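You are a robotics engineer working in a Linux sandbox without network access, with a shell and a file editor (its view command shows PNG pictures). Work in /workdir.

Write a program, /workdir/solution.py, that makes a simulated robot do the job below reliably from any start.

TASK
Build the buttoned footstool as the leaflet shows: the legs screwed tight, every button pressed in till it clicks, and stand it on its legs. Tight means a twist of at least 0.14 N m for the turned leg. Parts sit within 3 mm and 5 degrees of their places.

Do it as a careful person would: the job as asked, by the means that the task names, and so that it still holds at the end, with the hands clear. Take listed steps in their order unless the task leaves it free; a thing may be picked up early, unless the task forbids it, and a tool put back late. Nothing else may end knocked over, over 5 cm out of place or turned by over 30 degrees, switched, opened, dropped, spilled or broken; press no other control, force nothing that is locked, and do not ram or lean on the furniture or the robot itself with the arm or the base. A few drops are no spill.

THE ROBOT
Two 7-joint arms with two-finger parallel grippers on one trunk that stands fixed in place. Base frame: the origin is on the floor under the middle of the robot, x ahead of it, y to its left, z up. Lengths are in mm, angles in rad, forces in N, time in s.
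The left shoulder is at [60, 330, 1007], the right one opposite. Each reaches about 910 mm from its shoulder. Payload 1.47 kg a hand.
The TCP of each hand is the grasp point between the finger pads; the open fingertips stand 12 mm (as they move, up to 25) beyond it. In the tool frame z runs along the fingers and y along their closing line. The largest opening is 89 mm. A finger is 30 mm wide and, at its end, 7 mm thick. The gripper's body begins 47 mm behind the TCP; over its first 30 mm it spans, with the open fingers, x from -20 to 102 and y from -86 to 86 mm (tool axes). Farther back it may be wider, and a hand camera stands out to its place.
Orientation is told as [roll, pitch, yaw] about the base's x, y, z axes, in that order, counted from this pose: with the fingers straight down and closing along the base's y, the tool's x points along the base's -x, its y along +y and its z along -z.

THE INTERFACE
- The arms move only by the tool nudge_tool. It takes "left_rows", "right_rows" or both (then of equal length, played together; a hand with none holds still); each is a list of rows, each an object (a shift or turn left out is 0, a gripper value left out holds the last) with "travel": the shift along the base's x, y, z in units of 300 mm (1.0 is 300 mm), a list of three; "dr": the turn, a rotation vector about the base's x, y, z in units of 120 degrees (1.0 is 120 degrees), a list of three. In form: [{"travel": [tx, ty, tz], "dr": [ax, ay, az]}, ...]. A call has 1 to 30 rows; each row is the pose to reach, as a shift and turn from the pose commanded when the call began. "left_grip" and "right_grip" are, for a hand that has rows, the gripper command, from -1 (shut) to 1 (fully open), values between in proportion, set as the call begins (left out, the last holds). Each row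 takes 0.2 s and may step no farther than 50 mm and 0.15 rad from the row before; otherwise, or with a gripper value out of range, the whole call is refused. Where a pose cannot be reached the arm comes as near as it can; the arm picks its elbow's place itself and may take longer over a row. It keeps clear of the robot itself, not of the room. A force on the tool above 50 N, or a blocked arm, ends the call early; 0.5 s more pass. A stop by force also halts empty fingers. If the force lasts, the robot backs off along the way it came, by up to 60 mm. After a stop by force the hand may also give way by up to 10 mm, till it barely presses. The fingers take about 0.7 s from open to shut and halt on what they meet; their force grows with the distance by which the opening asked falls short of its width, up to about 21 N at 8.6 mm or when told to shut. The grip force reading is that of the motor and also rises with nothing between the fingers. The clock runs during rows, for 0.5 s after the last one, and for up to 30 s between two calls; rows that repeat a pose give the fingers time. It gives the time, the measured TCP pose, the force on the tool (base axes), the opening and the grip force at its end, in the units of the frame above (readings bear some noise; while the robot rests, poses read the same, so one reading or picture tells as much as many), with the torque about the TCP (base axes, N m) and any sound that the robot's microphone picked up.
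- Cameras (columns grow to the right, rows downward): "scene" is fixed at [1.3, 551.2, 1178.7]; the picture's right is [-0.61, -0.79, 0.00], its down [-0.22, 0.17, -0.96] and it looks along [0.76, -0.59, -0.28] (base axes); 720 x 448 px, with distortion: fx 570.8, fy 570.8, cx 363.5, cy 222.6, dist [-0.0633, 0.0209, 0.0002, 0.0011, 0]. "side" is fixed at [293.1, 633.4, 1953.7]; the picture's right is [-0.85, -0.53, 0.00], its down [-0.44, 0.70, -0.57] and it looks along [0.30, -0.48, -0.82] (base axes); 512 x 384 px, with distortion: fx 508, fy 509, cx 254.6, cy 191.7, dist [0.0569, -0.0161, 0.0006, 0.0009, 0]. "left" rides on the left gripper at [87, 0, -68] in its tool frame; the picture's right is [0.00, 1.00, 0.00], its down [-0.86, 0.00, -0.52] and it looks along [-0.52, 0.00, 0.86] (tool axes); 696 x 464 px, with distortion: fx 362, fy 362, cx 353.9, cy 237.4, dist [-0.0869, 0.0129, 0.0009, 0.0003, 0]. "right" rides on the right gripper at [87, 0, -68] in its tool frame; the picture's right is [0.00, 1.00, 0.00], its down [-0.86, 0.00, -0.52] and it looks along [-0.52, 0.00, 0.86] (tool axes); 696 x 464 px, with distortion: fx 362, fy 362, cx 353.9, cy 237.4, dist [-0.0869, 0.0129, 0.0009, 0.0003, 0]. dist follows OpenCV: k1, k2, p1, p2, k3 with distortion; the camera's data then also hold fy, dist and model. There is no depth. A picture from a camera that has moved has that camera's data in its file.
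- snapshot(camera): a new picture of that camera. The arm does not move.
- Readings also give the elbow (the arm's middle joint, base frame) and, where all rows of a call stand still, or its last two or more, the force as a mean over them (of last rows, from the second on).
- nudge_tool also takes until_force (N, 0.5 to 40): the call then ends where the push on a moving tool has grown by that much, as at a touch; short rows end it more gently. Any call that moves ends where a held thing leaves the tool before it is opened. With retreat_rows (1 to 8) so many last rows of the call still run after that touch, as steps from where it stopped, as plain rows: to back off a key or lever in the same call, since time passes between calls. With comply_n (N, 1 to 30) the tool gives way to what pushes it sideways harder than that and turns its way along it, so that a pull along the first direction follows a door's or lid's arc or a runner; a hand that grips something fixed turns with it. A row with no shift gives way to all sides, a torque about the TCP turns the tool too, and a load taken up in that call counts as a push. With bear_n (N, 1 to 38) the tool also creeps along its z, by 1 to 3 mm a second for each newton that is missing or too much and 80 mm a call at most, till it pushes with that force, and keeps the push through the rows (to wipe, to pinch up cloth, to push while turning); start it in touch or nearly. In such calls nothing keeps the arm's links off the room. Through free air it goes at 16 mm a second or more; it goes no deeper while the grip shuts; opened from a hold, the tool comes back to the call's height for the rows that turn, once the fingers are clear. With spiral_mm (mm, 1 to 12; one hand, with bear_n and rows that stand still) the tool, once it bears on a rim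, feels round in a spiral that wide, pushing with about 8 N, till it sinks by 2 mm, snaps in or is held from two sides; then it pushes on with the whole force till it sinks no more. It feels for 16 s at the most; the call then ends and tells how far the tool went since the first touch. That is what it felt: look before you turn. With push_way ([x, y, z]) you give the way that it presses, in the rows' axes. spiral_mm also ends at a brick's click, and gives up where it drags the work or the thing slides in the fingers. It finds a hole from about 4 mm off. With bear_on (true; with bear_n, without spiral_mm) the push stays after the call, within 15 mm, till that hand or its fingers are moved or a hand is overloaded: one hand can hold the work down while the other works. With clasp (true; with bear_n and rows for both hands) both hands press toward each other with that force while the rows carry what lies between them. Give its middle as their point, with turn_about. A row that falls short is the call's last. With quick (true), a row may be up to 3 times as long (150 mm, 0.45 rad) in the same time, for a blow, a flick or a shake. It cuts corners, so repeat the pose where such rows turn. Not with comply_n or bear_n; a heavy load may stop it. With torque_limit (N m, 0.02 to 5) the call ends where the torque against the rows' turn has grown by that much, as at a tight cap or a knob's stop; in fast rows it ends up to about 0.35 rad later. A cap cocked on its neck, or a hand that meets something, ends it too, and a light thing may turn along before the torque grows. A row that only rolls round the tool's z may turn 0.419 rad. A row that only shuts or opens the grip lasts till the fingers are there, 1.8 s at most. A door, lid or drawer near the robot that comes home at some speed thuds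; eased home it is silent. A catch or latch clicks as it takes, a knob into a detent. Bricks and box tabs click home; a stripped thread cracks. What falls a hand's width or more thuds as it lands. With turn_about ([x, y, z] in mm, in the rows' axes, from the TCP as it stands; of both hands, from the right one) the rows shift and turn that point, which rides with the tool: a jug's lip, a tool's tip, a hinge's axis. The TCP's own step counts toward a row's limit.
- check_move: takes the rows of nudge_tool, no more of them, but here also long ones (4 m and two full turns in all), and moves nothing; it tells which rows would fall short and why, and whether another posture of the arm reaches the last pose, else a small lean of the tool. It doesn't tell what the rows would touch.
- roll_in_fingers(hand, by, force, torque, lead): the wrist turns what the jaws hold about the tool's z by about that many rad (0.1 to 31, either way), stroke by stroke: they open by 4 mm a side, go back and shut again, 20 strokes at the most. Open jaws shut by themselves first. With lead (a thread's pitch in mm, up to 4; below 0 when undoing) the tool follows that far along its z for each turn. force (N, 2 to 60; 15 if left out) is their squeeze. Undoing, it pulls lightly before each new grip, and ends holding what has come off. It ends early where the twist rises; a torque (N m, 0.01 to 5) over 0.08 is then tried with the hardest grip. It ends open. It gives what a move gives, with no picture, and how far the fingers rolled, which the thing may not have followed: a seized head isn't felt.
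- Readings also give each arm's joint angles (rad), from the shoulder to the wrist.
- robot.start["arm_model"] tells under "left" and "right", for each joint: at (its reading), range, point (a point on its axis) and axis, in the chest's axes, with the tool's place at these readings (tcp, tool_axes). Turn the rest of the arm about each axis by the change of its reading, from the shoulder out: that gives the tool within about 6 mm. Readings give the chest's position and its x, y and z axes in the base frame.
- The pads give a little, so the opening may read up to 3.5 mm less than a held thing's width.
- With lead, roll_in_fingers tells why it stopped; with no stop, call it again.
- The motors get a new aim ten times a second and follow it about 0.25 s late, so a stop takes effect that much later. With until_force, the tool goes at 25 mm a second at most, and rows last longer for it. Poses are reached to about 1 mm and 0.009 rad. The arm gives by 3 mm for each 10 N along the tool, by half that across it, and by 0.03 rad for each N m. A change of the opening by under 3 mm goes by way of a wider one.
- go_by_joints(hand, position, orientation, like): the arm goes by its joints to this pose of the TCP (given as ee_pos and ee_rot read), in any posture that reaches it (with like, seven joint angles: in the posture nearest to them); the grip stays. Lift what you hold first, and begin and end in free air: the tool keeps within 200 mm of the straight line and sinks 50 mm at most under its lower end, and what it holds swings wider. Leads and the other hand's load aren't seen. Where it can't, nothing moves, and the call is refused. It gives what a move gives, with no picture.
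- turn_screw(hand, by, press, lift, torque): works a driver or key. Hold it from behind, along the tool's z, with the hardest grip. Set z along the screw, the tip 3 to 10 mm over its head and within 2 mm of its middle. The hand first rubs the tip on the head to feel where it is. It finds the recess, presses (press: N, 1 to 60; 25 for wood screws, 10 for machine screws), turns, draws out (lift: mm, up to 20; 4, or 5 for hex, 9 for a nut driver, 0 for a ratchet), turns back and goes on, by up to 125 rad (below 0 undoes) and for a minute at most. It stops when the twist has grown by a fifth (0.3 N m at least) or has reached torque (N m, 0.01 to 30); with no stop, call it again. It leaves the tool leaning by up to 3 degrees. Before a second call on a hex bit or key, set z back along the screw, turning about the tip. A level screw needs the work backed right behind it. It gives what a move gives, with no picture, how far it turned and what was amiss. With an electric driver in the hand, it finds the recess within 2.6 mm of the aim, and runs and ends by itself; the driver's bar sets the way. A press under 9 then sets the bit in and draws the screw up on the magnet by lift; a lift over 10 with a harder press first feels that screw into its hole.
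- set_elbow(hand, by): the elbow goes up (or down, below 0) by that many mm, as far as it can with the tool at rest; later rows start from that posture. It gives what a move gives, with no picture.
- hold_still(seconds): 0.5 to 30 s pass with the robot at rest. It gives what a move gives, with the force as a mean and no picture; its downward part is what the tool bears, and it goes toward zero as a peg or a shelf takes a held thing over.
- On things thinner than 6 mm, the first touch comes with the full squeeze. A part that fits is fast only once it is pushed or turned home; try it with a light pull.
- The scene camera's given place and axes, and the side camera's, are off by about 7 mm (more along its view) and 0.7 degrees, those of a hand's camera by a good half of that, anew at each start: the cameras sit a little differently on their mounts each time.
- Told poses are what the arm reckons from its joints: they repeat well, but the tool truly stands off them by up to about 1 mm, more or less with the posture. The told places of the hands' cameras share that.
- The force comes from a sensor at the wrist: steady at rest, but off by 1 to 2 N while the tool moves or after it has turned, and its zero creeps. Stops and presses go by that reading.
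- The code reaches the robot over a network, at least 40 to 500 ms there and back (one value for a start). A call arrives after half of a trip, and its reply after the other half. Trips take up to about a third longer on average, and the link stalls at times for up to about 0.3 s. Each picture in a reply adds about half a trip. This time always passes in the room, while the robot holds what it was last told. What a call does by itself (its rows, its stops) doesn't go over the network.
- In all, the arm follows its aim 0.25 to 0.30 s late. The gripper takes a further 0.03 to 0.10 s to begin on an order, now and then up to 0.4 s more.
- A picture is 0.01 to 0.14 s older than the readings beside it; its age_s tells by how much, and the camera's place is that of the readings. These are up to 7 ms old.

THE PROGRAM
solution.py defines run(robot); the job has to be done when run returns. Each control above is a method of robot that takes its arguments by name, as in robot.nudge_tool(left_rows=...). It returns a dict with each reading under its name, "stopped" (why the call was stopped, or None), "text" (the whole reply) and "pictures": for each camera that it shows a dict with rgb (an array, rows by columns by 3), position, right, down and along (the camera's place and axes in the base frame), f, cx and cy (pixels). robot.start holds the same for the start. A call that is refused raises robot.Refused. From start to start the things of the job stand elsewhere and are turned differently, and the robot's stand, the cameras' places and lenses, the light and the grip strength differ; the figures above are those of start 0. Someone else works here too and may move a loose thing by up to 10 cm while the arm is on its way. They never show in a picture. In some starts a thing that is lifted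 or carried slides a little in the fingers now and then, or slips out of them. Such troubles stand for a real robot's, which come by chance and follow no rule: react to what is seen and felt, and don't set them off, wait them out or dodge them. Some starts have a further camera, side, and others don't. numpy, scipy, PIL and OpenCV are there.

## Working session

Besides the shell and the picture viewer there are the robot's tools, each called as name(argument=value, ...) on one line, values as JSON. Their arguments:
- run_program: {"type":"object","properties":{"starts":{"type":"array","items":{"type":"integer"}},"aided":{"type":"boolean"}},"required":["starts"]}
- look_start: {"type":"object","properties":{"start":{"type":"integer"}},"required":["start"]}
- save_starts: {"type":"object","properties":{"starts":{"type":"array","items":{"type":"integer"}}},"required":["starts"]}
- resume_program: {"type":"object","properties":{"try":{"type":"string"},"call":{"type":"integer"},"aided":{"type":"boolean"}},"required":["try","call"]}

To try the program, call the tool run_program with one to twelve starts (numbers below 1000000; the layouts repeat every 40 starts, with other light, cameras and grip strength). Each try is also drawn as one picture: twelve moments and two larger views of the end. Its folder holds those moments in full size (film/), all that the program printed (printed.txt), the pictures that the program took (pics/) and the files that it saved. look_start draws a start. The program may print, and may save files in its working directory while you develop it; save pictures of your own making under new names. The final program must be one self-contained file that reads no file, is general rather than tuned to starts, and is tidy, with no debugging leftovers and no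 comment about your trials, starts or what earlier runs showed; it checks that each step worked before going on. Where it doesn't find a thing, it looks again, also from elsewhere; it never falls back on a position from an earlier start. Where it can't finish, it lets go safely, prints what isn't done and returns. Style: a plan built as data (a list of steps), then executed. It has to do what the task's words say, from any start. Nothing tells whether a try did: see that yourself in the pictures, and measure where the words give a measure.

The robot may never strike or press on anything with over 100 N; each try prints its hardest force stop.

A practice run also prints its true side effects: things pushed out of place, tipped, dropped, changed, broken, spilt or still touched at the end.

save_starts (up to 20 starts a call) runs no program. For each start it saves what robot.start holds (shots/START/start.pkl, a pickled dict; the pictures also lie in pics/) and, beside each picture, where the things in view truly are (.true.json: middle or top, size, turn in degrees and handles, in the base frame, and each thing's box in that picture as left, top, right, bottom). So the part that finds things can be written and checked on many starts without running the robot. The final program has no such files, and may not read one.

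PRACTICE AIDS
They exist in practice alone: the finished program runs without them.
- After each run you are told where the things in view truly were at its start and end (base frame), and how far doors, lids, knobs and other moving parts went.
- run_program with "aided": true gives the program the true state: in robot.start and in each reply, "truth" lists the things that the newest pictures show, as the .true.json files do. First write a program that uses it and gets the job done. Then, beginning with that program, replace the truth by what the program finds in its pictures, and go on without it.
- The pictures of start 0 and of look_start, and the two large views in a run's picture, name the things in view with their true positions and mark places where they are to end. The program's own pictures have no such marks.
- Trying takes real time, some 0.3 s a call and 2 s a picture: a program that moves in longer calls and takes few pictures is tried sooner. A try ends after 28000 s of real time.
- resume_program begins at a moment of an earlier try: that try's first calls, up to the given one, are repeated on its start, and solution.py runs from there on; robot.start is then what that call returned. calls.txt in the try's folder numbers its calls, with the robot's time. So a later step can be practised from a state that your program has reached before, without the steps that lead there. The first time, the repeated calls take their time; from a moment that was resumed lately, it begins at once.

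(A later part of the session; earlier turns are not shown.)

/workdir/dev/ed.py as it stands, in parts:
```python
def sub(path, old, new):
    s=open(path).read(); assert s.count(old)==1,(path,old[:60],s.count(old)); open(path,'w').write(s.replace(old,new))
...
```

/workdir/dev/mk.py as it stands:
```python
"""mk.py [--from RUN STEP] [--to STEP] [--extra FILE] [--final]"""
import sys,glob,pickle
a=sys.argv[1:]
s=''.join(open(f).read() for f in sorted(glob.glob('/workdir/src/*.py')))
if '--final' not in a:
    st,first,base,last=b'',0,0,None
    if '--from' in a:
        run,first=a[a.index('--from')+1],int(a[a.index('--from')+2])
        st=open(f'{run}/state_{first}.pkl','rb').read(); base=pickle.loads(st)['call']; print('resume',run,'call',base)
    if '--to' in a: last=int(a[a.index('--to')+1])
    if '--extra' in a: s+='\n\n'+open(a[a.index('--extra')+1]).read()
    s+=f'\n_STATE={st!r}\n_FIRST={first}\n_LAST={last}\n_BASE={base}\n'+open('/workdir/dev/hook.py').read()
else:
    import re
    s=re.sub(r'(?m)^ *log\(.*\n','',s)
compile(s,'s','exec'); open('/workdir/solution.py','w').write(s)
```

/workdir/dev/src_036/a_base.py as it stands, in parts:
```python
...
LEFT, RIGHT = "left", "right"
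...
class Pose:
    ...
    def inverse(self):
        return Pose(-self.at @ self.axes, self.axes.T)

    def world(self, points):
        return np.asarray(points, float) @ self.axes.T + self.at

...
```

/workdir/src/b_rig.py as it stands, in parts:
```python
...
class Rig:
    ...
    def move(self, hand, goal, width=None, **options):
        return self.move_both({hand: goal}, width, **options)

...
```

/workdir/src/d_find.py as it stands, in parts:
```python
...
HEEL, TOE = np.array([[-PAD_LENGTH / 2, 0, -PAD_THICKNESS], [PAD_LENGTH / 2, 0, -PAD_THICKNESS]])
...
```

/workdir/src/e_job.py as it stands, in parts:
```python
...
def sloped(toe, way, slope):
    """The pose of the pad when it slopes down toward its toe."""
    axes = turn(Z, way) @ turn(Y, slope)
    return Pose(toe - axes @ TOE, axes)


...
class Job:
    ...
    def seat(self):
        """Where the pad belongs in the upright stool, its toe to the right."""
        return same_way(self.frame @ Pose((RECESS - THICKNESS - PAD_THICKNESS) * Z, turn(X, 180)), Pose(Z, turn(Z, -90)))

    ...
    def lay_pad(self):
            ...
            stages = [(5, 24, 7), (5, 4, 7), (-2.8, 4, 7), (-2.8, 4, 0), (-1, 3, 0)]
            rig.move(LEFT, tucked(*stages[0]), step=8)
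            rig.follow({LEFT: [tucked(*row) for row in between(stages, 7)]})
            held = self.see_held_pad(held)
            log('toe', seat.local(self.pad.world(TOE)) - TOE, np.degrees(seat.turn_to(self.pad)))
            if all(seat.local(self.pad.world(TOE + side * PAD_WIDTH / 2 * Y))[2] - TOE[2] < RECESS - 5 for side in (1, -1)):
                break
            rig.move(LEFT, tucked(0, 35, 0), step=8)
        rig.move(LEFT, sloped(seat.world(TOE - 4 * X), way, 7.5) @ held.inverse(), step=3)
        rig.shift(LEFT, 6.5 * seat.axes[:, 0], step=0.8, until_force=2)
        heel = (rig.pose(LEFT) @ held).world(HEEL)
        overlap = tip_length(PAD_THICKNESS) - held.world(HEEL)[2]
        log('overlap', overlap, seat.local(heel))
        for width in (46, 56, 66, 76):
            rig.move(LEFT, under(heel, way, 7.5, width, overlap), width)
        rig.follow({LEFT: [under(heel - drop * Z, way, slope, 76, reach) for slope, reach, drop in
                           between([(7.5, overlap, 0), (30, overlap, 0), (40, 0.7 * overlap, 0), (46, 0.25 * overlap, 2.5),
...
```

```bash
cd /workdir && cat src/a_base.py src/b_rig.py; cat dev/hook.py
```

```text
"""Builds the buttoned footstool: legs, turning it over, pad, buttons.

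Lengths are in mm and angles in degrees, unless a name says otherwise.
"""
import re

import cv2
import numpy as np
from scipy.ndimage import gaussian_filter, gaussian_filter1d
from scipy.optimize import least_squares
from scipy.spatial import cKDTree
from scipy.spatial.transform import Rotation as Rot

LEFT, RIGHT = "left", "right"
SIDE = {LEFT: 1, RIGHT: -1}
X, Y, Z = np.eye(3)


class Trouble(Exception):
    """A step did not work out."""


class Refusal(Trouble):
    """The robot refused a call, and nothing moved."""


# ---------------------------------------------------------------- geometry

def unit(vector):
    return np.asarray(vector, float) / np.linalg.norm(vector)


def across(axis):
    """Two unit columns at right angles to an axis and to each other."""
    first = unit(np.cross(axis, np.eye(3)[np.abs(axis).argmin()]))
    return np.c_[first, np.cross(axis, first)]


def turn(axis, angle):
    return Rot.from_rotvec(unit(axis) * np.radians(angle)).as_matrix()


def heading(vector):
    return np.degrees(np.arctan2(vector[1], vector[0]))


def wrap(angle, period=360):
    return (angle + period / 2) % period - period / 2


def flat_distance(a, b):
    return np.linalg.norm(np.subtract(a, b)[..., :2], axis=-1)


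def at_height(point, height):
    return np.array([point[0], point[1], height], float)


class Pose:
    """A place and three axes (the columns of a rotation)."""

    def __init__(self, at, axes=np.eye(3)):
        self.at = np.array(at, float)
        self.axes = np.array(axes, float)

    def __matmul__(self, other):
        return Pose(self.world(other.at), self.axes @ other.axes)

    def __add__(self, shift):
        return Pose(self.at + shift, self.axes)

    def inverse(self):
        return Pose(-self.at @ self.axes, self.axes.T)

    def world(self, points):
        return np.asarray(points, float) @ self.axes.T + self.at

    def local(self, points):
        return (np.asarray(points, float) - self.at) @ self.axes

    def back(self, distance):
        return self + -distance * self.axes[:, 2]

    def swung(self, point, axis, angle):
        rotation = turn(axis, angle)
        return Pose(point + rotation @ (self.at - point), rotation @ self.axes)

    def dipped(self, angle):
        return self.swung(self.at, np.cross(Z, self.axes[:, 2]), angle)

    def turn_to(self, other):
        return Rot.from_matrix(other.axes @ self.axes.T).as_rotvec()

    def toward(self, other, share):
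        return Pose(self.at + share * (other.at - self.at),
                    Rot.from_rotvec(share * self.turn_to(other)).as_matrix() @ self.axes)


# ---------------------------------------------------------------- the robot

DOWN = np.diag([-1.0, 1.0, -1.0])
OPEN = 89.0
SHUT = 0.0
CAMERA = np.array([87, 0, -68])  # in the tool's axes
WRIST = 247.0  # behind the TCP
STRETCH = 730.0  # from the shoulder to the wrist
WALL_RAIL = (-435, 1125)  # y and z of the rail along the wall beside the right elbow
TUCK = {LEFT: 0.0, RIGHT: -0.6}  # swivel (rad) that keeps a low elbow away from it


def tool_axes(lean, way, spin=180):
    """Fingers leaning from straight down toward a heading; with spin 180 the camera is on top."""
    return turn(Z, way) @ turn(Y, -lean) @ turn(Z, spin) @ DOWN


def tip_length(width):
    """How far the fingertips stand beyond the TCP at an opening."""
    return np.interp(width, [0, 25, 50, 70, OPEN], [25, 24.3, 21.5, 17.5, 12])


def poke(point, axes):
    """The tool's pose when the lowest edge of its shut, leaning fingers is at a point."""
    return Pose(point - axes @ [-14 * np.sign(axes[2, 0]), 0, tip_length(SHUT)], axes)


class Arm:
    """One arm's kinematics, used to choose postures with the elbow upright."""

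    def __init__(self, model, chest):
        self.zero = np.array(model["at"])
        self.low, self.high = np.array(model["range"]).T + [[0.08], [-0.08]]
        self.low[3] = 0.45
        self.points = chest.world(model["point"])
        self.ways = np.array(model["axis"]) @ chest.axes.T
        self.tool = chest @ Pose(model["tcp"], np.array(model["tool_axes"]).T)
        self.shoulder = self.points[0]

    def forward(self, angles):
        """The tool's pose and a point of each joint."""
        link, joints = Pose(np.zeros(3)), []
        for point, rotation in zip(self.points, Rot.from_rotvec(self.ways * (angles - self.zero)[:, None]).as_matrix()):
            joints.append(link.world(point))
            link = link @ Pose(point - rotation @ point, rotation)
        return link @ self.tool, np.array(joints)

    def posture(self, goal, swivel=0.0, cocked=False):
        """Joint angles for a pose, or None: the third joint near a swivel (rad), the wrist bent down unless cocked."""
        def miss(angles, weight):
            tool = self.forward(angles)[0]
            return np.r_[tool.at - goal.at, 200 * tool.turn_to(goal), weight * (angles[2] - swivel)]

        if np.linalg.norm(goal.back(WRIST).at - self.shoulder) > STRETCH:
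            return None
        guesses = [[0.4, 0.5, swivel, *((2.3, 0, -0.5) if cocked else (1.3, 0, 1.0)), roll] for roll in (0, -2, 2)]
        for weight in (60, 3):
            for index, guess in enumerate(guesses):
                fit = least_squares(miss, guess, bounds=(self.low, self.high), args=(weight,),
                                    xtol=1e-4, ftol=1e-4, max_nfev=40)
                if np.linalg.norm(fit.fun[:6]) < 1 and abs(fit.x[2] - swivel) < 0.45 and abs(fit.fun[6]) < 6:
                    return fit.x
                guesses[index] = fit.x
        return None


class Rig:
    """The robot's calls, in terms of poses in the base frame."""

    def __init__(self, robot):
        self.robot = robot
        self.reply = robot.start
        chest = Pose(robot.start["chest position"], np.array(robot.start["chest axes"]).T)
        self.arms = {hand: Arm(robot.start["arm_model"][hand], chest) for hand in SIDE}
        self.aim = {hand: self.pose(hand) for hand in SIDE}
        self.mounts = {hand: np.zeros(6) for hand in SIDE}
        self.tints = dict.fromkeys(SIDE, 0.2)
        self.clicked = False

    def call(self, name, **arguments):
        try:
            reply = getattr(self.robot, name)(**arguments)
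        except self.robot.Refused as refusal:
            raise Refusal(f"{name} was refused: {refusal}") from refusal
        if "left_ee_pos" in reply:
            self.reply = reply
        self.clicked |= bool(re.search("heard:.*(snap|click)", reply["text"]))
        return reply

    def pose(self, hand):
        return Pose(self.reply[hand + "_ee_pos"], Rot.from_euler("xyz", self.reply[hand + "_ee_rot"]).as_matrix() @ DOWN)

    def width(self, hand):
        return self.reply[hand + "_width"]

    def holds(self, hand):
        return self.reply[hand + "_grip_force"] > 5 and self.width(hand) > 2

    def bearing(self, hand, point):
        return heading(point - self.arms[hand].shoulder)

    def reaches(self, hand, *poses):
        return all(self.arms[hand].posture(pose) is not None for pose in poses)

    def clears_wall(self, hand, pose):
        angles = self.arms[hand].posture(pose, TUCK[hand])
        return angles is not None and np.linalg.norm(self.arms[hand].forward(angles)[1][3, 1:] - WALL_RAIL) > 160

    def look(self, hand):
        view = View(self.call("snapshot", camera=hand)["pictures"][hand], hand, self.mounts[hand], self.tints[hand])
        view.hide_fingers(self.pose(hand), self.width(hand))
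        return view

    def hop(self, hand, goal, angles):
        reply = self.call("go_by_joints", hand=hand, position=goal.at.tolist(), like=angles.tolist(),
                          orientation=Rot.from_matrix(goal.axes @ DOWN).as_euler("xyz").tolist())
        self.aim[hand] = self.pose(hand) if reply["stopped"] else goal
        if reply["stopped"]:
            raise Trouble(reply["stopped"])

    def travel(self, hand, goal, swivel=0.0, stride=2.0, cocked=False):
        """Goes through free air by the joints, so that the elbow ends where it is meant to; if refused, in shorter hops."""
        arm, first = self.arms[hand], self.reply[hand + "_joint angles"]
        last = arm.posture(goal, swivel, cocked)
        if last is None:
            raise Trouble(f"the {hand} hand cannot reach {goal.at.round()}")
        lowest = min(goal.at[2], self.pose(hand).at[2])
        try:
            for angles in np.linspace(first, last, 2 + int(np.abs(last - first).max() / stride))[1:-1]:
                pose = arm.forward(angles)[0]
                self.hop(hand, pose + max(lowest - pose.at[2], 0) * Z, angles)
            self.hop(hand, goal, last)
        except Refusal:
            if stride < 0.6:
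                raise
            self.travel(hand, goal, swivel, stride / 2, cocked)

    def follow(self, paths, widths=None, **options):
        """Plays a list of poses for each hand. Tells whether one of the asked-for stops ended it."""
        for first in range(0, len(next(iter(paths.values()))), 30):
            arguments = dict(options)
            for hand, path in paths.items():
                aim = self.aim[hand]
                arguments[hand + "_rows"] = [{"travel": ((pose.at - aim.at) / 300).tolist(),
                                              "dr": (aim.turn_to(pose) / np.radians(120)).tolist()}
                                             for pose in path[first:first + 30]]
                if widths and widths.get(hand) is not None:
                    arguments[hand + "_grip"] = float(np.clip(2 * widths[hand] / OPEN - 1, -1, 1))
            reply = self.call("nudge_tool", **arguments)
            short = "out of reach" in reply["text"]
            for hand, path in paths.items():
                lost = reply["stopped"] or short or "bear_n" in options
                self.aim[hand] = self.pose(hand) if lost else path[first:first + 30][-1]
            if reply["stopped"] and "as was asked" in reply["stopped"]:
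                return True
            if reply["stopped"] or short:
                raise Trouble(reply["stopped"] or "a pose was out of reach")
        return False

    def move_both(self, goals, width=None, step=40.0, rest=0, **options):
        """Straight moves to a pose for each hand."""
        rows = 1
        for hand, goal in goals.items():
            aim = self.aim[hand]
            rows = max(rows, int(np.ceil(max(np.linalg.norm(goal.at - aim.at) / step,
                                             np.linalg.norm(aim.turn_to(goal)) / 0.13))))
        shares = np.minimum(np.arange(1, rows + rest + 1) / rows, 1)
        paths = {hand: [self.aim[hand].toward(goal, share) for share in shares] for hand, goal in goals.items()}
        return self.follow(paths, dict.fromkeys(goals, width), **options)

    def move(self, hand, goal, width=None, **options):
        return self.move_both({hand: goal}, width, **options)

    def shift(self, hand, by, width=None, **options):
        return self.move(hand, self.aim[hand] + by, width, **options)

    def grip(self, hands, width, rest=2):
        hands = [hands] if isinstance(hands, str) else hands
        self.move_both({hand: self.aim[hand] for hand in hands}, width, rest=rest)




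# ======== dev hook
import pickle as _pk, traceback as _tb, time as _tm
np.set_printoptions(precision=2, suppress=True, linewidth=200)
_N = [_BASE]; _TR = {}
def log(*a):
    with open('log.txt', 'a') as f: print('   #', *[round(float(x), 2) if isinstance(x, float) else x for x in a], file=f)
_call = Rig.call
def _logged(self, name, **kw):
    try: o = _call(self, name, **kw)
    except Trouble as e:
        log('REFUSED', e); raise
    _N[0] += 1
    with open('log.txt', 'a') as f:
        if name == 'snapshot':
            print(_N[0], 'snap', kw['camera'], file=f)
            _pk.dump({'pic': o['pictures'][kw['camera']], 'cam': kw['camera'], 'truth': o.get('truth'), 'mounts': self.mounts, 'tints': self.tints, 'read': {k: v for k, v in self.reply.items() if k != 'pictures'}}, open('v%03d.pkl' % _N[0], 'wb'))
            for t in o.get('truth') or []:
                k = (t['name'], tuple(t['centre']), t.get('yaw'), t.get('tilt'))
                if k not in _TR and 'board' not in t['name'] and 'leaflet' not in t['name']:
                    _TR[k] = 1; print('      TRUE', *k, t.get('foot_top_z'), file=f)
        elif 'left_ee_pos' in o:
            hs = [h for h in SIDE if h + '_rows' in kw or kw.get('hand') == h] or list(SIDE)
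            for h in hs:
                print(_N[0], name[:5], h[0].upper(), 't', o['t'], o[h + '_ee_pos'], 'F', o[h + '_force'], 'T', o[h + '_wrist_torque'], 'w', o[h + '_width'], 'g', o[h + '_grip_force'], 'q', np.round(o[h + '_joint angles'], 1).tolist(), 'ey', round(o[h + '_elbow'][1]), file=f)
            ex = [l for l in o['text'].split('\n') if not l.startswith(('left_', 'right_', 't:', 'chest', 'pictures', 'truth', 'left joints allow', 'right joints allow'))]
            if ex: print('      !', ' | '.join(ex).replace("the force on the tool changed by as much as was asked; the commanded pose now lies on the row's line, as far along as the tool got", 'touch')[:500], file=f)
        else: print(_N[0], name, o['text'][:300].replace('\n', ' | '), file=f)
    return o
Rig.call = _logged
_init = Job.__init__
def _init2(self, robot):
    st = _pk.loads(_STATE) if _STATE else None
    if st:
        for k, v in st['start'].items(): robot.start[k] = v
    _init(self, robot)
    for t in robot.start.get('truth') or []: _TR[(t['name'], tuple(t['centre']), t.get('yaw'), t.get('tilt'))] = 1
    if st:
        self.__dict__.update(_un(st['job'])); self.rig.mounts = st['mounts']; self.rig.tints = st.get('tints', self.rig.tints); self.rig.aim = _un(st['aim'])
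        if not isinstance(self.pad_place, Pose): self.pad_place = same_way(self.pad, Pose(Z))
Job.__init__ = _init2
def _en(v):
    if isinstance(v, Pose): return ('POSE', v.at.tolist(), v.axes.tolist())
    if isinstance(v, dict): return {k: _en(x) for k, x in v.items()}
    if isinstance(v, (list, tuple)): return type(v)(_en(x) for x in v)
    return v
def _un(v):
    if isinstance(v, tuple) and len(v) == 3 and isinstance(v[0], str) and v[0] == 'POSE': return Pose(v[1], v[2])
    if isinstance(v, dict): return {k: _un(x) for k, x in v.items()}
    if isinstance(v, (list, tuple)): return type(v)(_un(x) for x in v)
    return v
def _dump(job, i):
    _pk.dump({'call': _N[0], 'job': _en({k: v for k, v in job.__dict__.items() if k != 'rig'}), 'mounts': job.rig.mounts, 'tints': job.rig.tints, 'aim': _en(job.rig.aim),
              'start': {k: job.rig.robot.start[k] for k in ('arm_model', 'chest position', 'chest axes')}}, open('state_%d.pkl' % i, 'wb'))
def _wrap(i, name, step):
    def go(job, *a):
        log('=== STEP', i, name, 'call', _N[0], 't', job.rig.reply['t'], 'cpu %.0f' % _tm.process_time())
        try: r = step(job, *a)
        except Exception as e:
            log('TROUBLE', repr(e), _tb.format_exc() if not isinstance(e, Trouble) else [f.name for f in _tb.extract_tb(e.__traceback__)]); raise
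        _dump(job, i + 1)
        return r
    return go
PLAN = [(s[0], _wrap(i, s[0], s[1]), *s[2:]) for i, s in enumerate(PLAN)][_FIRST:_LAST]

_run = run
def run(robot):
    try: _run(robot)
    except Exception as e:
        log('CRASH', _tb.format_exc()); print('CRASH', repr(e)[:200])
```

```bash
cd /workdir && cp -r src dev/src_038 && python3 - <<'EOF'
import sys; sys.path.insert(0,'dev')
from ed import *
sub(E,"""rig.move(LEFT, sloped(seat.world(TOE - 4 * X), way, 7.5) @ held.inverse(), step=3)""","""rig.move(LEFT, sloped(seat.world(TOE + [-4, 0, 2.5]), way, 7) @ held.inverse(), step=3)""")
EOF
python3 dev/mk.py; cat src/c_view.py src/d_find.py
```

```text
# ---------------------------------------------------------------- pictures

def contrast(change):
    """The size of a change in log colour; hue counts for more than brightness, which shadows change too."""
    level = change.mean(-1)
    return np.hypot(level, 2.75 * np.linalg.norm(change - level[..., None], axis=-1))


class View:
    """One picture from a hand, corrected for the lens, the colour cast and how the camera sits on its mount."""

    def __init__(self, picture, hand, mount, tint):
        self.picture, self.hand, self.tint = picture, hand, tint
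        self.focal = np.array([picture["f"], picture.get("fy", picture["f"])])
        self.middle = np.array([picture["cx"], picture["cy"]])
        lens = np.array([[self.focal[0], 0, self.middle[0]], [0, self.focal[1], self.middle[1]], [0, 0, 1]])
        raw = np.asarray(picture["rgb"], np.float32)
        maps = cv2.initUndistortRectifyMap(lens, np.array(picture.get("dist", np.zeros(5)), float), None, lens,
                                           raw.shape[1::-1], cv2.CV_32FC1)
        self.rgb = cv2.remap(raw, *maps, cv2.INTER_LINEAR, borderMode=cv2.BORDER_REPLICATE)
        self.log = np.log(self.rgb + 8)
        self.hidden = np.zeros(raw.shape[:2], np.uint8)
        self.remount(mount)

    def remount(self, mount):
        axes = np.array([self.picture[k] for k in ("right", "down", "along")], float).T
        self.origin = np.array(self.picture["position"], float) + axes @ mount[:3]
        self.axes = axes @ Rot.from_rotvec(mount[3:]).as_matrix()

    def project(self, points):
        local = (np.asarray(points, float) - self.origin) @ self.axes
        return np.clip(local[..., :2] / np.maximum(local[..., 2:], 1e-3), -8, 8) * self.focal + self.middle

    def rays(self, pixels):
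        return np.c_[(pixels - self.middle) / self.focal, np.ones(len(pixels))] @ self.axes.T

    def on_plane(self, pixels, point, normal=(0, 0, 1)):
        rays = self.rays(pixels)
        return self.origin + rays * (np.dot(point - self.origin, normal) / (rays @ normal))[:, None]

    def shows(self, points, margin=3):
        uv = self.project(points)
        return np.all((uv > margin) & (uv < np.array(self.rgb.shape[1::-1]) - 1 - margin), axis=-1)

    def hide(self, corners):
        """Marks the part of the picture that a convex thing covers."""
        cv2.fillConvexPoly(self.hidden, cv2.convexHull(np.round(self.project(corners)).astype(np.int32)), 1)

    def hide_fingers(self, tool, width):
        tip = tip_length(width)
        for side in (1, -1):
            self.hide(tool.world([[x, side * (width / 2 + y), z] for x in (-16.5, 16.5)
                                  for y, z in ((-0.5, tip + 1.5), (10, tip + 1.5), (-0.5, tip - 38), (22, tip - 38))]))
            self.hide(tool.world([[x, side * (width / 2 + y), z] for x in (-16.5, 16.5)
                                  for y, z in ((0, tip - 36), (22, tip - 36), (-12, -47), (50, -47))]))

    def clear(self, pixels):
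        """Which pixels lie inside the picture and are not hidden."""
        inside = np.clip(pixels, 4, np.array(self.hidden.shape[::-1]) - 5)
        spot = inside.astype(int)
        return np.all(inside == pixels, axis=-1) & (self.hidden[spot[..., 1], spot[..., 0]] == 0)

    def edges(self, pixels, normals, limit):
        """Offset along each normal to the best colour edge, and how distinct it is."""
        steps = np.arange(-np.ceil(limit) - 3, np.ceil(limit) + 3.1, 0.25)
        uv = (pixels[:, None] + steps[None, :, None] * normals[:, None]).astype(np.float32)
        strip = cv2.remap(self.log, uv[..., 0], uv[..., 1], cv2.INTER_LINEAR, borderMode=cv2.BORDER_REPLICATE)
        change = gaussian_filter1d(gaussian_filter1d(strip, 0.7, axis=0), 4, axis=1, order=1) * 4
        power = contrast(change)
        best = (power * np.clip(1 - 0.5 * (steps / limit) ** 2, 0, 1)).argmax(1)
        return steps[best], np.clip(power[np.arange(len(best)), best] / 0.12, 0, 1) ** 2

    def sample(self, image, points):
        uv = self.project(points).astype(np.float32)
        return cv2.remap(image, uv[..., 0], uv[..., 1], cv2.INTER_LINEAR, borderMode=cv2.BORDER_REPLICATE)

    def redness(self):
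        """How much redder than the frame's pale wood each pixel is."""
        return cv2.GaussianBlur(self.log[..., 0] - self.log[..., 1], (0, 0), 1.2) - self.tint

    def dark_wood(self):
        return (self.redness() > 0.08).astype(np.float32)

    def cloth(self):
        return (self.redness() < -0.28).astype(np.uint8)

    def bores(self):
        """Pixels of the small dark dots that are not on cloth."""
        grey = cv2.GaussianBlur(self.rgb.max(2), (0, 0), 0.8) + 8
        around = cv2.morphologyEx(grey, cv2.MORPH_CLOSE, cv2.getStructuringElement(cv2.MORPH_ELLIPSE, (25, 25)))
        dark = grey < 0.62 * np.minimum(around, cv2.medianBlur(self.rgb.astype(np.uint8), 31).max(2) + 8.0)
        _, _, stats, centres = cv2.connectedComponentsWithStats(dark * (1 - cv2.medianBlur(self.cloth(), 31)))
        w, h, area = stats[1:, 2:].T
        return centres[1:][(area >= 5) & (area > 0.5 * w * h) & (np.maximum(w, h) < np.minimum(26, 2.6 * np.minimum(w, h)))]

    def cloth_gaps(self):
        """Pixels of the round things that cloth surrounds: eyelets and button heads."""
        _, _, stats, centres = cv2.connectedComponentsWithStats(1 - cv2.medianBlur(self.cloth(), 3))
        w, h, area = stats[1:, 2:].T
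        return centres[1:][(area >= 40) & (area > 0.55 * w * h) & (np.maximum(w, h) < np.minimum(80, 2 * np.minimum(w, h)))]

    def disc(self, point, axes, radius, search):
        """Pixel of the round mark near a point on a surface, or None."""
        step = radius / 8
        reach = int((1.6 * radius + search) / step) + 1
        line = np.arange(-reach, reach + 1) * step
        grid = point + line[None, :, None] * axes[:, 0] + line[:, None, None] * axes[:, 1]
        patch = self.sample(self.log, grid)
        odd = np.clip((contrast(patch - np.median(patch, axis=(0, 1))) - 0.15) / 0.4, 0, 1).astype(np.float32)
        r = np.hypot(*np.mgrid[-13:14, -13:14])
        inner = np.clip(8.5 - r, 0, 1)
        outer = np.clip(13.5 - r, 0, 1) - inner
        score = cv2.matchTemplate(odd, (inner / inner.sum() - outer / outer.sum()).astype(np.float32), cv2.TM_CCORR)
        row, col = np.unravel_index(score.argmax(), score.shape)
        if score[row, col] < 0.5:
            return None
        weight = odd[row:row + 27, col:col + 27] * np.clip(12.5 - r, 0, 1)
        if odd[row:row + 27, col:col + 27][(r > 12) & (r < 13.5)].mean() > 0.12:
            return None
        centre = (grid[row:row + 27, col:col + 27] * weight[..., None]).sum((0, 1)) / weight.sum()
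        rim = centre + 1.4 * radius * np.r_[axes.T[:2], -axes.T[:2]]
        return self.project(centre) if self.clear(self.project(rim)).all() else None


class Solid:
    """A part's shape: stacks of rings, of which each two neighbours span a convex piece."""

    def __init__(self, *stacks):
        self.stacks = stacks
        self.pieces = [np.vstack(pair) for stack in stacks for pair in zip(stack, stack[1:])]
        self.surface = np.vstack([np.linspace(a, b, 2 + int(np.linalg.norm(a[0] - b[0]) / 1.5)).reshape(-1, 3)
                                  for stack in stacks for a, b in zip(stack, stack[1:])])

    def outline(self, view, pose):
        """Pixels along the silhouette, their outward normals and the surface points behind them."""
        pieces = [view.project(pose.world(piece)) for piece in self.pieces]
        corner = np.vstack(pieces).min(0) - 2
        size = np.vstack(pieces).max(0) + 2 - corner
        zoom = min(6, 2000 / size.max())
        mask = np.zeros((size[::-1] * zoom).astype(int), np.uint8)
        for piece in pieces:
            cv2.fillConvexPoly(mask, cv2.convexHull(np.round((piece - corner) * zoom * 16).astype(np.int32)), 1, shift=4)
        line = max(cv2.findContours(mask, cv2.RETR_EXTERNAL, cv2.CHAIN_APPROX_NONE)[0], key=len)[:, 0]
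        line = gaussian_filter1d(line / zoom + corner, 4, axis=0, mode="wrap")
        along = (np.roll(line, -4, 0) - np.roll(line, 4, 0))[::int(2 * zoom) + 1]
        pixels = line[::int(2 * zoom) + 1]
        normals = np.c_[-along[:, 1], along[:, 0]] / (np.linalg.norm(along, axis=1)[:, None] + 1e-9)
        surface = pose.world(self.surface)
        return pixels, normals, surface[cKDTree(view.project(surface)).query(pixels)[1]]

    def fit(self, views, pose, shift, tilt=(), pivot=(0, 0, 0), reach=4.0):
        """Moves the part onto the edges in the views.

        shift and tilt list the ways in which it may move and turn about the pivot, each as long as is likely.
        Returns its pose and the share of the outline that lies on an edge.
        """
        shift, tilt = np.reshape(shift, (-1, 3)), np.reshape(tilt, (-1, 3))
        amounts = np.zeros(len(shift) + len(tilt))
        share = 0.0

        def placed():
            axes = Rot.from_rotvec(amounts[len(shift):] @ tilt).as_matrix() @ pose.axes
            return Pose(pose.world(pivot) + amounts[:len(shift)] @ shift - axes @ pivot, axes)

        for span in reach * np.array([1, 1, 0.7, 0.5, 0.3, 0.2, 0.2]):
            now = placed()
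            centre = now.world(pivot)
            slopes, offsets, weights, limits = [], [], [], []
            for view in views:
                if not view.shows(centre, -150):
                    continue
                pixels, normals, points = self.outline(view, now)
                seen = view.clear(pixels)
                if seen.sum() < 8:
                    continue
                pixels, normals, points = pixels[seen], normals[seen], points[seen]
                limit = max(2.5, span * view.focal[0] / np.linalg.norm(centre - view.origin))
                offset, weight = view.edges(pixels, normals, limit)
                motions = list(shift) + [np.cross(way, points - centre) for way in tilt]
                here = view.project(points)
                slopes.append(np.array([((view.project(points + 0.01 * m) - here) * normals).sum(1) * 100
                                        for m in motions]).T)
                offsets.append(offset)
                weights.append(weight)
                limits.append(np.full(len(offset), limit))
            if not slopes:
                return pose, 0.0
            slope, offset, weight, limit = map(np.concatenate, (slopes, offsets, weights, limits))
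            change = np.zeros(len(amounts))
            for width in (1, 0.5, 0.3, 0.3):
                trust = 0.15 * weight / (1 + ((offset - slope @ change) / (width * limit)) ** 2)
                change = np.linalg.solve((slope.T * trust) @ slope + np.eye(len(amounts)),
                                         (slope.T * trust) @ offset - amounts)
            amounts += change
            share = np.mean((np.abs(offset - slope @ change) < 1.5) & (weight > 0.3))
        return placed(), share


def turned(profile):
    """The rings of a round part, from (height, radius) pairs."""
    angles = np.linspace(0, 2 * np.pi, 72, endpoint=False)
    return np.array([np.c_[radius * np.cos(angles), radius * np.sin(angles), np.full(72, height)]
                     for height, radius in profile])


def slab(half_length, half_width, *heights):
    """The rings of a box."""
    corners = np.array([[1, 1, 0], [-1, 1, 0], [-1, -1, 0], [1, -1, 0], [1, 1, 0]]) * [half_length, half_width, 0]
    ring = np.vstack([np.linspace(a, b, 60) for a, b in zip(corners, corners[1:])])
    return np.array([ring + height * Z for height in heights])


# ---------------------------------------------------------------- the parts

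# The frame's own axes: x along its length, z toward the legs, the origin in the middle of its underside.
HALF_LENGTH, HALF_WIDTH, THICKNESS, RAIL, DECK_DEPTH = 140.0, 100.0, 40.0, 18.0, 22.5
HOLES = np.array([[0, 0, 0], [76, 0, 0], [-76, 0, 0], [38, 43, 0], [38, -43, 0], [-38, 43, 0], [-38, -43, 0]], float)
SOCKETS = np.array([[102, 62, 0], [102, -62, 0], [-102, 62, 0], [-102, -62, 0]], float)
UNDER_MARKS = [(hole - DECK_DEPTH * Z, 3.6) for hole in HOLES] + [(socket, 7.5) for socket in SOCKETS]
EYELETS = [(hole, 5.5) for hole in HOLES]

# A leg's heights count from its collar toward its foot.
LEG_LENGTH, STUD, BELLY, FOOT, KNOB, RACKED_LEG = 90.0, 15.0, 35.0, 80.0, 26.0, 18.0
LEG = Solid(turned([(0, 17.5), (12, 17.5), (17.5, 12.5), (26, 14.9), (35, 15.8), (50, 14), (70.5, 10.7), (74, 13),
                    (86, 13), (90, 10)]))
STOOL = Solid(slab(HALF_LENGTH, HALF_WIDTH, -THICKNESS, 0), *(LEG.stacks[0] + socket for socket in SOCKETS))
FRAME_CORNERS = np.array([[x, y, z] for x in (HALF_LENGTH, -HALF_LENGTH) for y in (HALF_WIDTH, -HALF_WIDTH)
                          for z in (0, -THICKNESS)])
STOOL_CORNERS = np.vstack([FRAME_CORNERS] + [SOCKETS + [0, y, z] for y, z in ((13, 86), (-13, 86), (10, 90), (-10, 90))])

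# The pad's own axes: x along its length, from the heel that is held to the toe; the origin at the middle eyelet.
PAD_LENGTH, PAD_WIDTH, PAD_THICKNESS, RECESS = 240.0, 160.0, 36.0, 14.0
HEEL, TOE = np.array([[-PAD_LENGTH / 2, 0, -PAD_THICKNESS], [PAD_LENGTH / 2, 0, -PAD_THICKNESS]])
PAD_CORNERS = slab(PAD_LENGTH / 2, PAD_WIDTH / 2, -PAD_THICKNESS, 0)[:, ::60].reshape(-1, 3)
PLAIN_CLOTH = -56 * Y  # far from all eyelets
DECK_MARKS = [(hole + (RECESS - THICKNESS) * Z, 3.6) for hole in HOLES]

# A button's heights count from the top of its head.
HEAD_HEIGHT, HEAD_GRIP, HEAD_WIDTH, RACKED_BUTTON = 9.0, 6.5, 22.6, 50.0
STEM_TIP = -50 * Z
HEAD = Solid(turned([(-9, 11.3), (-4, 11.3), (-2.3, 9), (-1, 6), (0, 3)]))


def find_pattern(view, pixels, plane=np.eye(3)):
    """The pose of the seven button holes among some pixels, parallel to a plane with the given axes; or None."""
    rays = view.rays(pixels) @ plane
    rays = rays[rays[:, 2] < -0.3]
    dots = (rays[:, 0] + 1j * rays[:, 1]) / -rays[:, 2]
    model = HOLES[:, 0] + 1j * HOLES[:, 1]
    best, found = 4.5, None
    for a in dots:
        for b in dots:
            scale = (b - a) / model[1]
            if not 1 / 450 < abs(scale) < 1 / 90:
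                continue
            miss = np.abs((dots[None] - a) / scale - model[:, None])
            near = miss.min(1) < 7
            score = np.sum(1 - (miss.min(1)[near] / 7) ** 2)
            if score > best and near.sum() >= 6:
                scale, middle = np.polyfit(model[near], dots[miss.argmin(1)[near]], 1)
                best, found = score, Pose(np.array([middle.real, middle.imag, -1]) / abs(scale), turn(Z, np.angle(scale, True)))
    return found and Pose(view.origin, plane) @ found


def sight_marks(view, pose, marks, search=4.0):
    """The marks (point, radius) of a part that show near their expected places, and their pixels."""
    seen = [(point, view.disc(pose.world(point), pose.axes, radius, search)) for point, radius in marks
            if view.shows(pose.world(point))]
    seen = [(point, pixel) for point, pixel in seen if pixel is not None]
    return np.reshape([point for point, _ in seen], (-1, 3)), np.reshape([pixel for _, pixel in seen], (-1, 2))


def fit_marks(view, pose, marks, search=4.0, free=False, least=4):
    """A part's pose from its marks, or None. Unless it is free, it only slides and turns on the level."""
    points, pixels = sight_marks(view, pose, marks, search)
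    if len(points) < least:
        return None

    def moved(change):
        x, y, yaw, z, roll, pitch = np.r_[change, np.zeros(6 - len(change))]
        return Pose(pose.at + [x, y, z], Rot.from_rotvec(np.array([roll, pitch, yaw]) / 100).as_matrix() @ pose.axes)

    fit = least_squares(lambda change: (view.project(moved(change).world(points)) - pixels).ravel(),
                        np.zeros(6 if free else 3), loss="soft_l1")
    good = np.linalg.norm(fit.fun.reshape(-1, 2), axis=1) < 2.5
    return moved(fit.x) if good.sum() >= max(least, 0.7 * len(points)) else None


def same_way(pose, like):
    """A part looks the same after half a turn: picks the reading nearer to a known one."""
    return pose if pose.axes[:, 0] @ like.axes[:, 0] > 0 else Pose(pose.at, pose.axes @ turn(Z, 180))


def calibrate(views, height=None):
    """Fits the upturned frame's pose and each hand camera's mount and colour cast to pictures of the frame."""
    sightings, first = [], None
    for view in views:
        pattern = find_pattern(view, view.bores())
        if pattern is not None:
            first = first or pattern + DECK_DEPTH * Z
            points, pixels = sight_marks(view, same_way(pattern, first) + DECK_DEPTH * Z, UNDER_MARKS)
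            if len(points) >= 7:
                sightings.append((view, points, pixels))
    if any(sum(view.hand == hand for view, *_ in sightings) < 3 for hand in SIDE):
        raise Trouble("the frame was not found")

    def unpack(values):
        scale = np.array([1, 1, 1, 0.01, 0.01, 0.01])
        return (Pose(first.at + values[:3], turn(Z, values[3]) @ first.axes),
                {LEFT: values[4:10] * scale, RIGHT: values[10:] * scale})

    def misses(values):
        frame, mounts = unpack(values)
        parts = [values[4:] / np.tile([6, 6, 6, 1, 1, 1], 2), [0 if height is None else 5 * (frame.at[2] - height)]]
        for view, points, pixels in sightings:
            view.remount(mounts[view.hand])
            parts.append((view.project(frame.world(points)) - pixels).ravel())
        return np.concatenate(parts)

    fit = least_squares(misses, np.zeros(16), loss="soft_l1")
    if fit.fun[13:].std() > 1.5:
        raise Trouble("the pictures of the frame do not agree")
    frame, mounts = unpack(fit.x)
    deck = frame.world([HOLES * 0.7 + [19, 0, -DECK_DEPTH]])
    return frame, mounts, {hand: np.median([view.sample(view.redness(), deck) + view.tint
                                            for view, *_ in sightings if view.hand == hand]) for hand in SIDE}


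def find_frame(views, last, floor):
    """The pose of the frame, upturned or on its legs, from the first view that shows its holes; or None."""
    for view in views:
        guesses = [last] if abs(last.axes[2, 2]) > 0.9999 else []
        pattern = find_pattern(view, view.bores())
        if pattern is not None:
            height, roll = (THICKNESS, 0) if pattern.at[2] < floor + 0.75 * LEG_LENGTH else (LEG_LENGTH, 180)
            guesses.append(same_way(Pose(at_height(pattern.at, floor + height), pattern.axes @ turn(X, roll)), last))
        tries = [(guess, UNDER_MARKS if guess.axes[2, 2] > 0 else DECK_MARKS, 6) for guess in guesses]
        if tries:
            guess, *marks = max(tries, key=lambda one: len(sight_marks(view, *one)[0]))
            pose = fit_marks(view, guess, *marks, least=4 if guess is last else 5)
            if pose is not None:
                log('frame', pose.at, 'moved', pose.at - last.at, np.degrees(last.turn_to(pose)))
                return pose
    return None


def find_frame_on_side(views, last, floor):
    """The pose of the stool where it lies on a long side, its legs toward the robot; or None."""
    fits = []
    for roll in (90, 106):
        pose = Pose(last.at, turn(Z, heading(last.axes[:, 0])) @ turn(X, -roll))
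        pose += (floor - pose.world(STOOL_CORNERS)[:, 2].min()) * Z
        fits += [STOOL.fit(views[::2], pose + ahead * X, [15 * X, 15 * Y], [0.1 * Z], reach=15)
                 for ahead in range(-100, 101, 20)]
    pose, share = STOOL.fit(views, max(fits, key=lambda fit: fit[1])[0], [5 * X, 5 * Y], [0.05 * Z], reach=8)
    log('on side', pose.at, pose.axes[:, 2], share)
    return pose if share > 0.6 else None


def level_grid(board, height, step):
    """Points all over the work place, some way above the board."""
    xs, ys = np.meshgrid(np.arange(-280, 250, step), np.arange(-450, 450, step), indexing="ij")
    return board.at + xs[..., None] * X + ys[..., None] * Y + height * Z


def peaks(grid, score, least, apart):
    """The best places of a scored grid, some way apart."""
    score = score.copy()
    for _ in range(16):
        if score.max() < least:
            return
        place = grid[np.unravel_index(score.argmax(), score.shape)]
        score[flat_distance(grid, place) < apart] = 0
        yield place


def find_legs(views, board):
    """The collars of the legs that stand in their rack."""
    grid = level_grid(board, RACKED_LEG, 2.5)
    hits, looks = np.zeros(grid.shape[:2]), np.zeros(grid.shape[:2])
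    for view in views:
        dark_wood = view.dark_wood()
        for height, radius in ((8, 14), (35, 13), (60, 10), (84, 10)):
            for way in (X, Y, -X, -Y):
                points = grid + height * Z + radius * way
                seen = view.clear(view.project(points))
                hits += seen * view.sample(dark_wood, points)
                looks += seen
    score = cv2.GaussianBlur(hits / np.maximum(looks, 24), (0, 0), 1)
    fits = [LEG.fit(views, Pose(place), np.diag([5, 5, 0.2]), reach=5) for place in peaks(grid, score, 0.45, 40)]
    return [leg.at for leg, share in sorted(fits, key=lambda fit: -fit[1]) if share > 0.52][:len(SOCKETS)]


def find_held_leg(side, own, last, tool):
    """The pose of a held leg, which may have slid or swung in the fingers, from a side view and the hand's own."""
    swing = dict(shift=3 * tool.axes.T[::2], tilt=0.08 * tool.axes[:, 1], pivot=FOOT * Z)
    fits = [LEG.fit([side], last.swung(last.world(FOOT * Z), tool.axes[:, 1], tilt) + -slide * Z, reach=7, **swing)
            for slide in (0, 9, -9, 18, 27) for tilt in (0, 10, -10, 20, -20, 30, -30)]
    fits = [LEG.fit([side, own], leg, (tool.axes * [3, 1, 3]).T, (tool.axes * [0.01, 0.08, 0.01]).T, FOOT * Z)
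            for leg, _ in sorted(fits, key=lambda fit: -fit[1])[:3]]
    leg, share = LEG.fit([side], max(fits, key=lambda fit: fit[1])[0], reach=6, **swing)
    log('in hand', last.local(leg.world(-STUD * Z)) + STUD * Z, leg.axes[:, 2], share)
    return leg if share > 0.5 else last


def find_buttons(views, board):
    """The tops of the buttons that stand in their rack: plain discs with a colour edge all round them."""
    grid = level_grid(board, RACKED_BUTTON - 6, 2)
    hits, looks = np.zeros(grid.shape[:2]), np.zeros(grid.shape[:2])
    for view in views:
        patch = cv2.GaussianBlur(view.sample(view.log, grid), (0, 0), 0.7)
        seen = view.clear(view.project(grid))
        inner, outer = (np.array([np.roll(patch, np.round(cells * turn(Z, angle)[:2, 0]).astype(int), (0, 1))
                                  for angle in range(0, 360, 30)]) for cells in (4, 7.3))
        rim = np.clip(contrast(inner - outer) / 0.15 - 0.5, 0, 1).mean(0)
        plain = (inner[..., 0] - inner[..., 2]).std(0) < 0.08
        pale = np.abs((inner[..., 0] - inner[..., 1]).mean(0) - 0.08) < 0.2
        hits += seen * plain * pale * rim ** 3
        looks += seen
    score = cv2.GaussianBlur(hits / np.maximum(looks, 3), (0, 0), 1)
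    fits = [HEAD.fit(views, Pose(place + 6 * Z), np.diag([4, 4, 0.2])) for place in peaks(grid, score, 0.28, 25)]
    return [head.at for head, share in fits if share > 0.62][:len(HOLES)]


def match_tip(view, tip, side, up):
    """The pixel near a point that looks most like a stem's pointed tip, and how much so."""
    grid = tip + np.arange(-11, 11, 0.25)[None, :, None] * side + np.arange(-13, 17, 0.25)[:, None, None] * up
    patch = cv2.GaussianBlur(view.sample(view.log, grid), (0, 0), 1)
    odd = contrast(patch - np.median(patch, axis=1, keepdims=True))
    odd = np.minimum(odd, np.percentile(odd, 94)).astype(np.float32)
    along, out = np.mgrid[-20:36, -18:19] / 4
    shape = np.clip(0.5 + 4 * (np.minimum(2.1, 0.3 + 0.45 * along) - np.abs(out)), 0, 1).astype(np.float32)
    score = cv2.matchTemplate(odd, shape, cv2.TM_CCOEFF_NORMED)
    row, col = np.unravel_index(score.argmax(), score.shape)
    return view.project(grid[row + 20, col + 18]), score.max()


def find_held_button(view, last):
    """The pose of a held button, which may have tipped in the fingers, from its stem's tip; or None."""
    pivot = last.world(-HEAD_GRIP * Z)
    ahead = unit(at_height(pivot - view.origin, 0))
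    best, found = 0.6, None
    for tilt in range(-42, 43, 6):
        guess = last.swung(pivot, ahead, tilt)
        tip, up = guess.world(STEM_TIP), guess.axes[:, 2]
        pixel, score = match_tip(view, tip, unit(np.cross(ahead, up)), up)
        if score - abs(tilt) / 400 > best:
            best, stem = score - abs(tilt) / 400, unit(pivot - view.on_plane(pixel[None], tip, up)[0])
            found = guess.swung(pivot, np.cross(up, stem) + 1e-9, np.degrees(np.arccos(min(up @ stem, 1))))
    log('stem score', float(best))
    return found


def find_pad(views, last, floor):
    """The pad's pose, at any slope, from the first view that shows its eyelets or the buttons in them; or None."""
    planes = [last.axes] + [turn(turn(Z, way) @ X, slope) for slope in range(0, 70, 11)
                            for way in np.linspace(0, 360, 1 + slope // 2, endpoint=False)]
    for view in views:
        pixels = view.cloth_gaps()

        def miss(pose):
            return np.minimum(cKDTree(pixels).query(view.project(pose.world(HOLES)))[0], 4).sum()

        patterns = [pattern for pattern in (find_pattern(view, pixels, plane) for plane in planes)
                    if pattern and pattern.at[2] > floor and view.sample(view.cloth(), pattern.world([SOCKETS])).sum() >= 2]
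        poses = [fit_marks(view, pattern, EYELETS, search=8, free=True, least=6) or pattern
                 for pattern in sorted(patterns, key=miss)[:4]]
        if poses:
            return same_way(min(poses, key=miss), last)
    return None


def find_stool(view, last, pad):
    """The upright stool's pose from its dark rim, where the pad hides its holes. Small shifts do not show this way."""
    view.hide(pad.world(PAD_CORNERS * 1.03))
    wood = np.where(view.hidden, 0, 2 * view.dark_wood() - 1).astype(np.float32)
    rings = [slab(HALF_LENGTH + out, HALF_WIDTH + out, -THICKNESS, 0)[:, 3::6] for out in (-14, -4, 5)]
    shifts = np.mgrid[-45:46:3, -45:46:3, 0:1].reshape(3, -1).T
    guesses = []
    for angle in range(-12, 13, 2):
        pose = last.swung(last.at, Z, angle)
        inner, outer, beside = ([view.sample(wood, pose.world(ring) + shifts[:, None]) for ring in pair] for pair in rings)
        score = (inner[0] + outer[0] - np.minimum(*beside)).mean(1) - (np.linalg.norm(shifts, axis=1) + abs(angle)) / 1000
        guesses.append((score.max(), pose + shifts[score.argmax()]))
    pose, share = STOOL.fit([view], max(guesses, key=lambda guess: guess[0])[1], [2 * X, 2 * Y], [0.02 * Z])
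    log('stool', pose.at - last.at, np.degrees(last.turn_to(pose)[2]), share)
    return pose if share > 0.6 and flat_distance(pose.world(HOLES), last.world(HOLES)).max() > 3 else last
```

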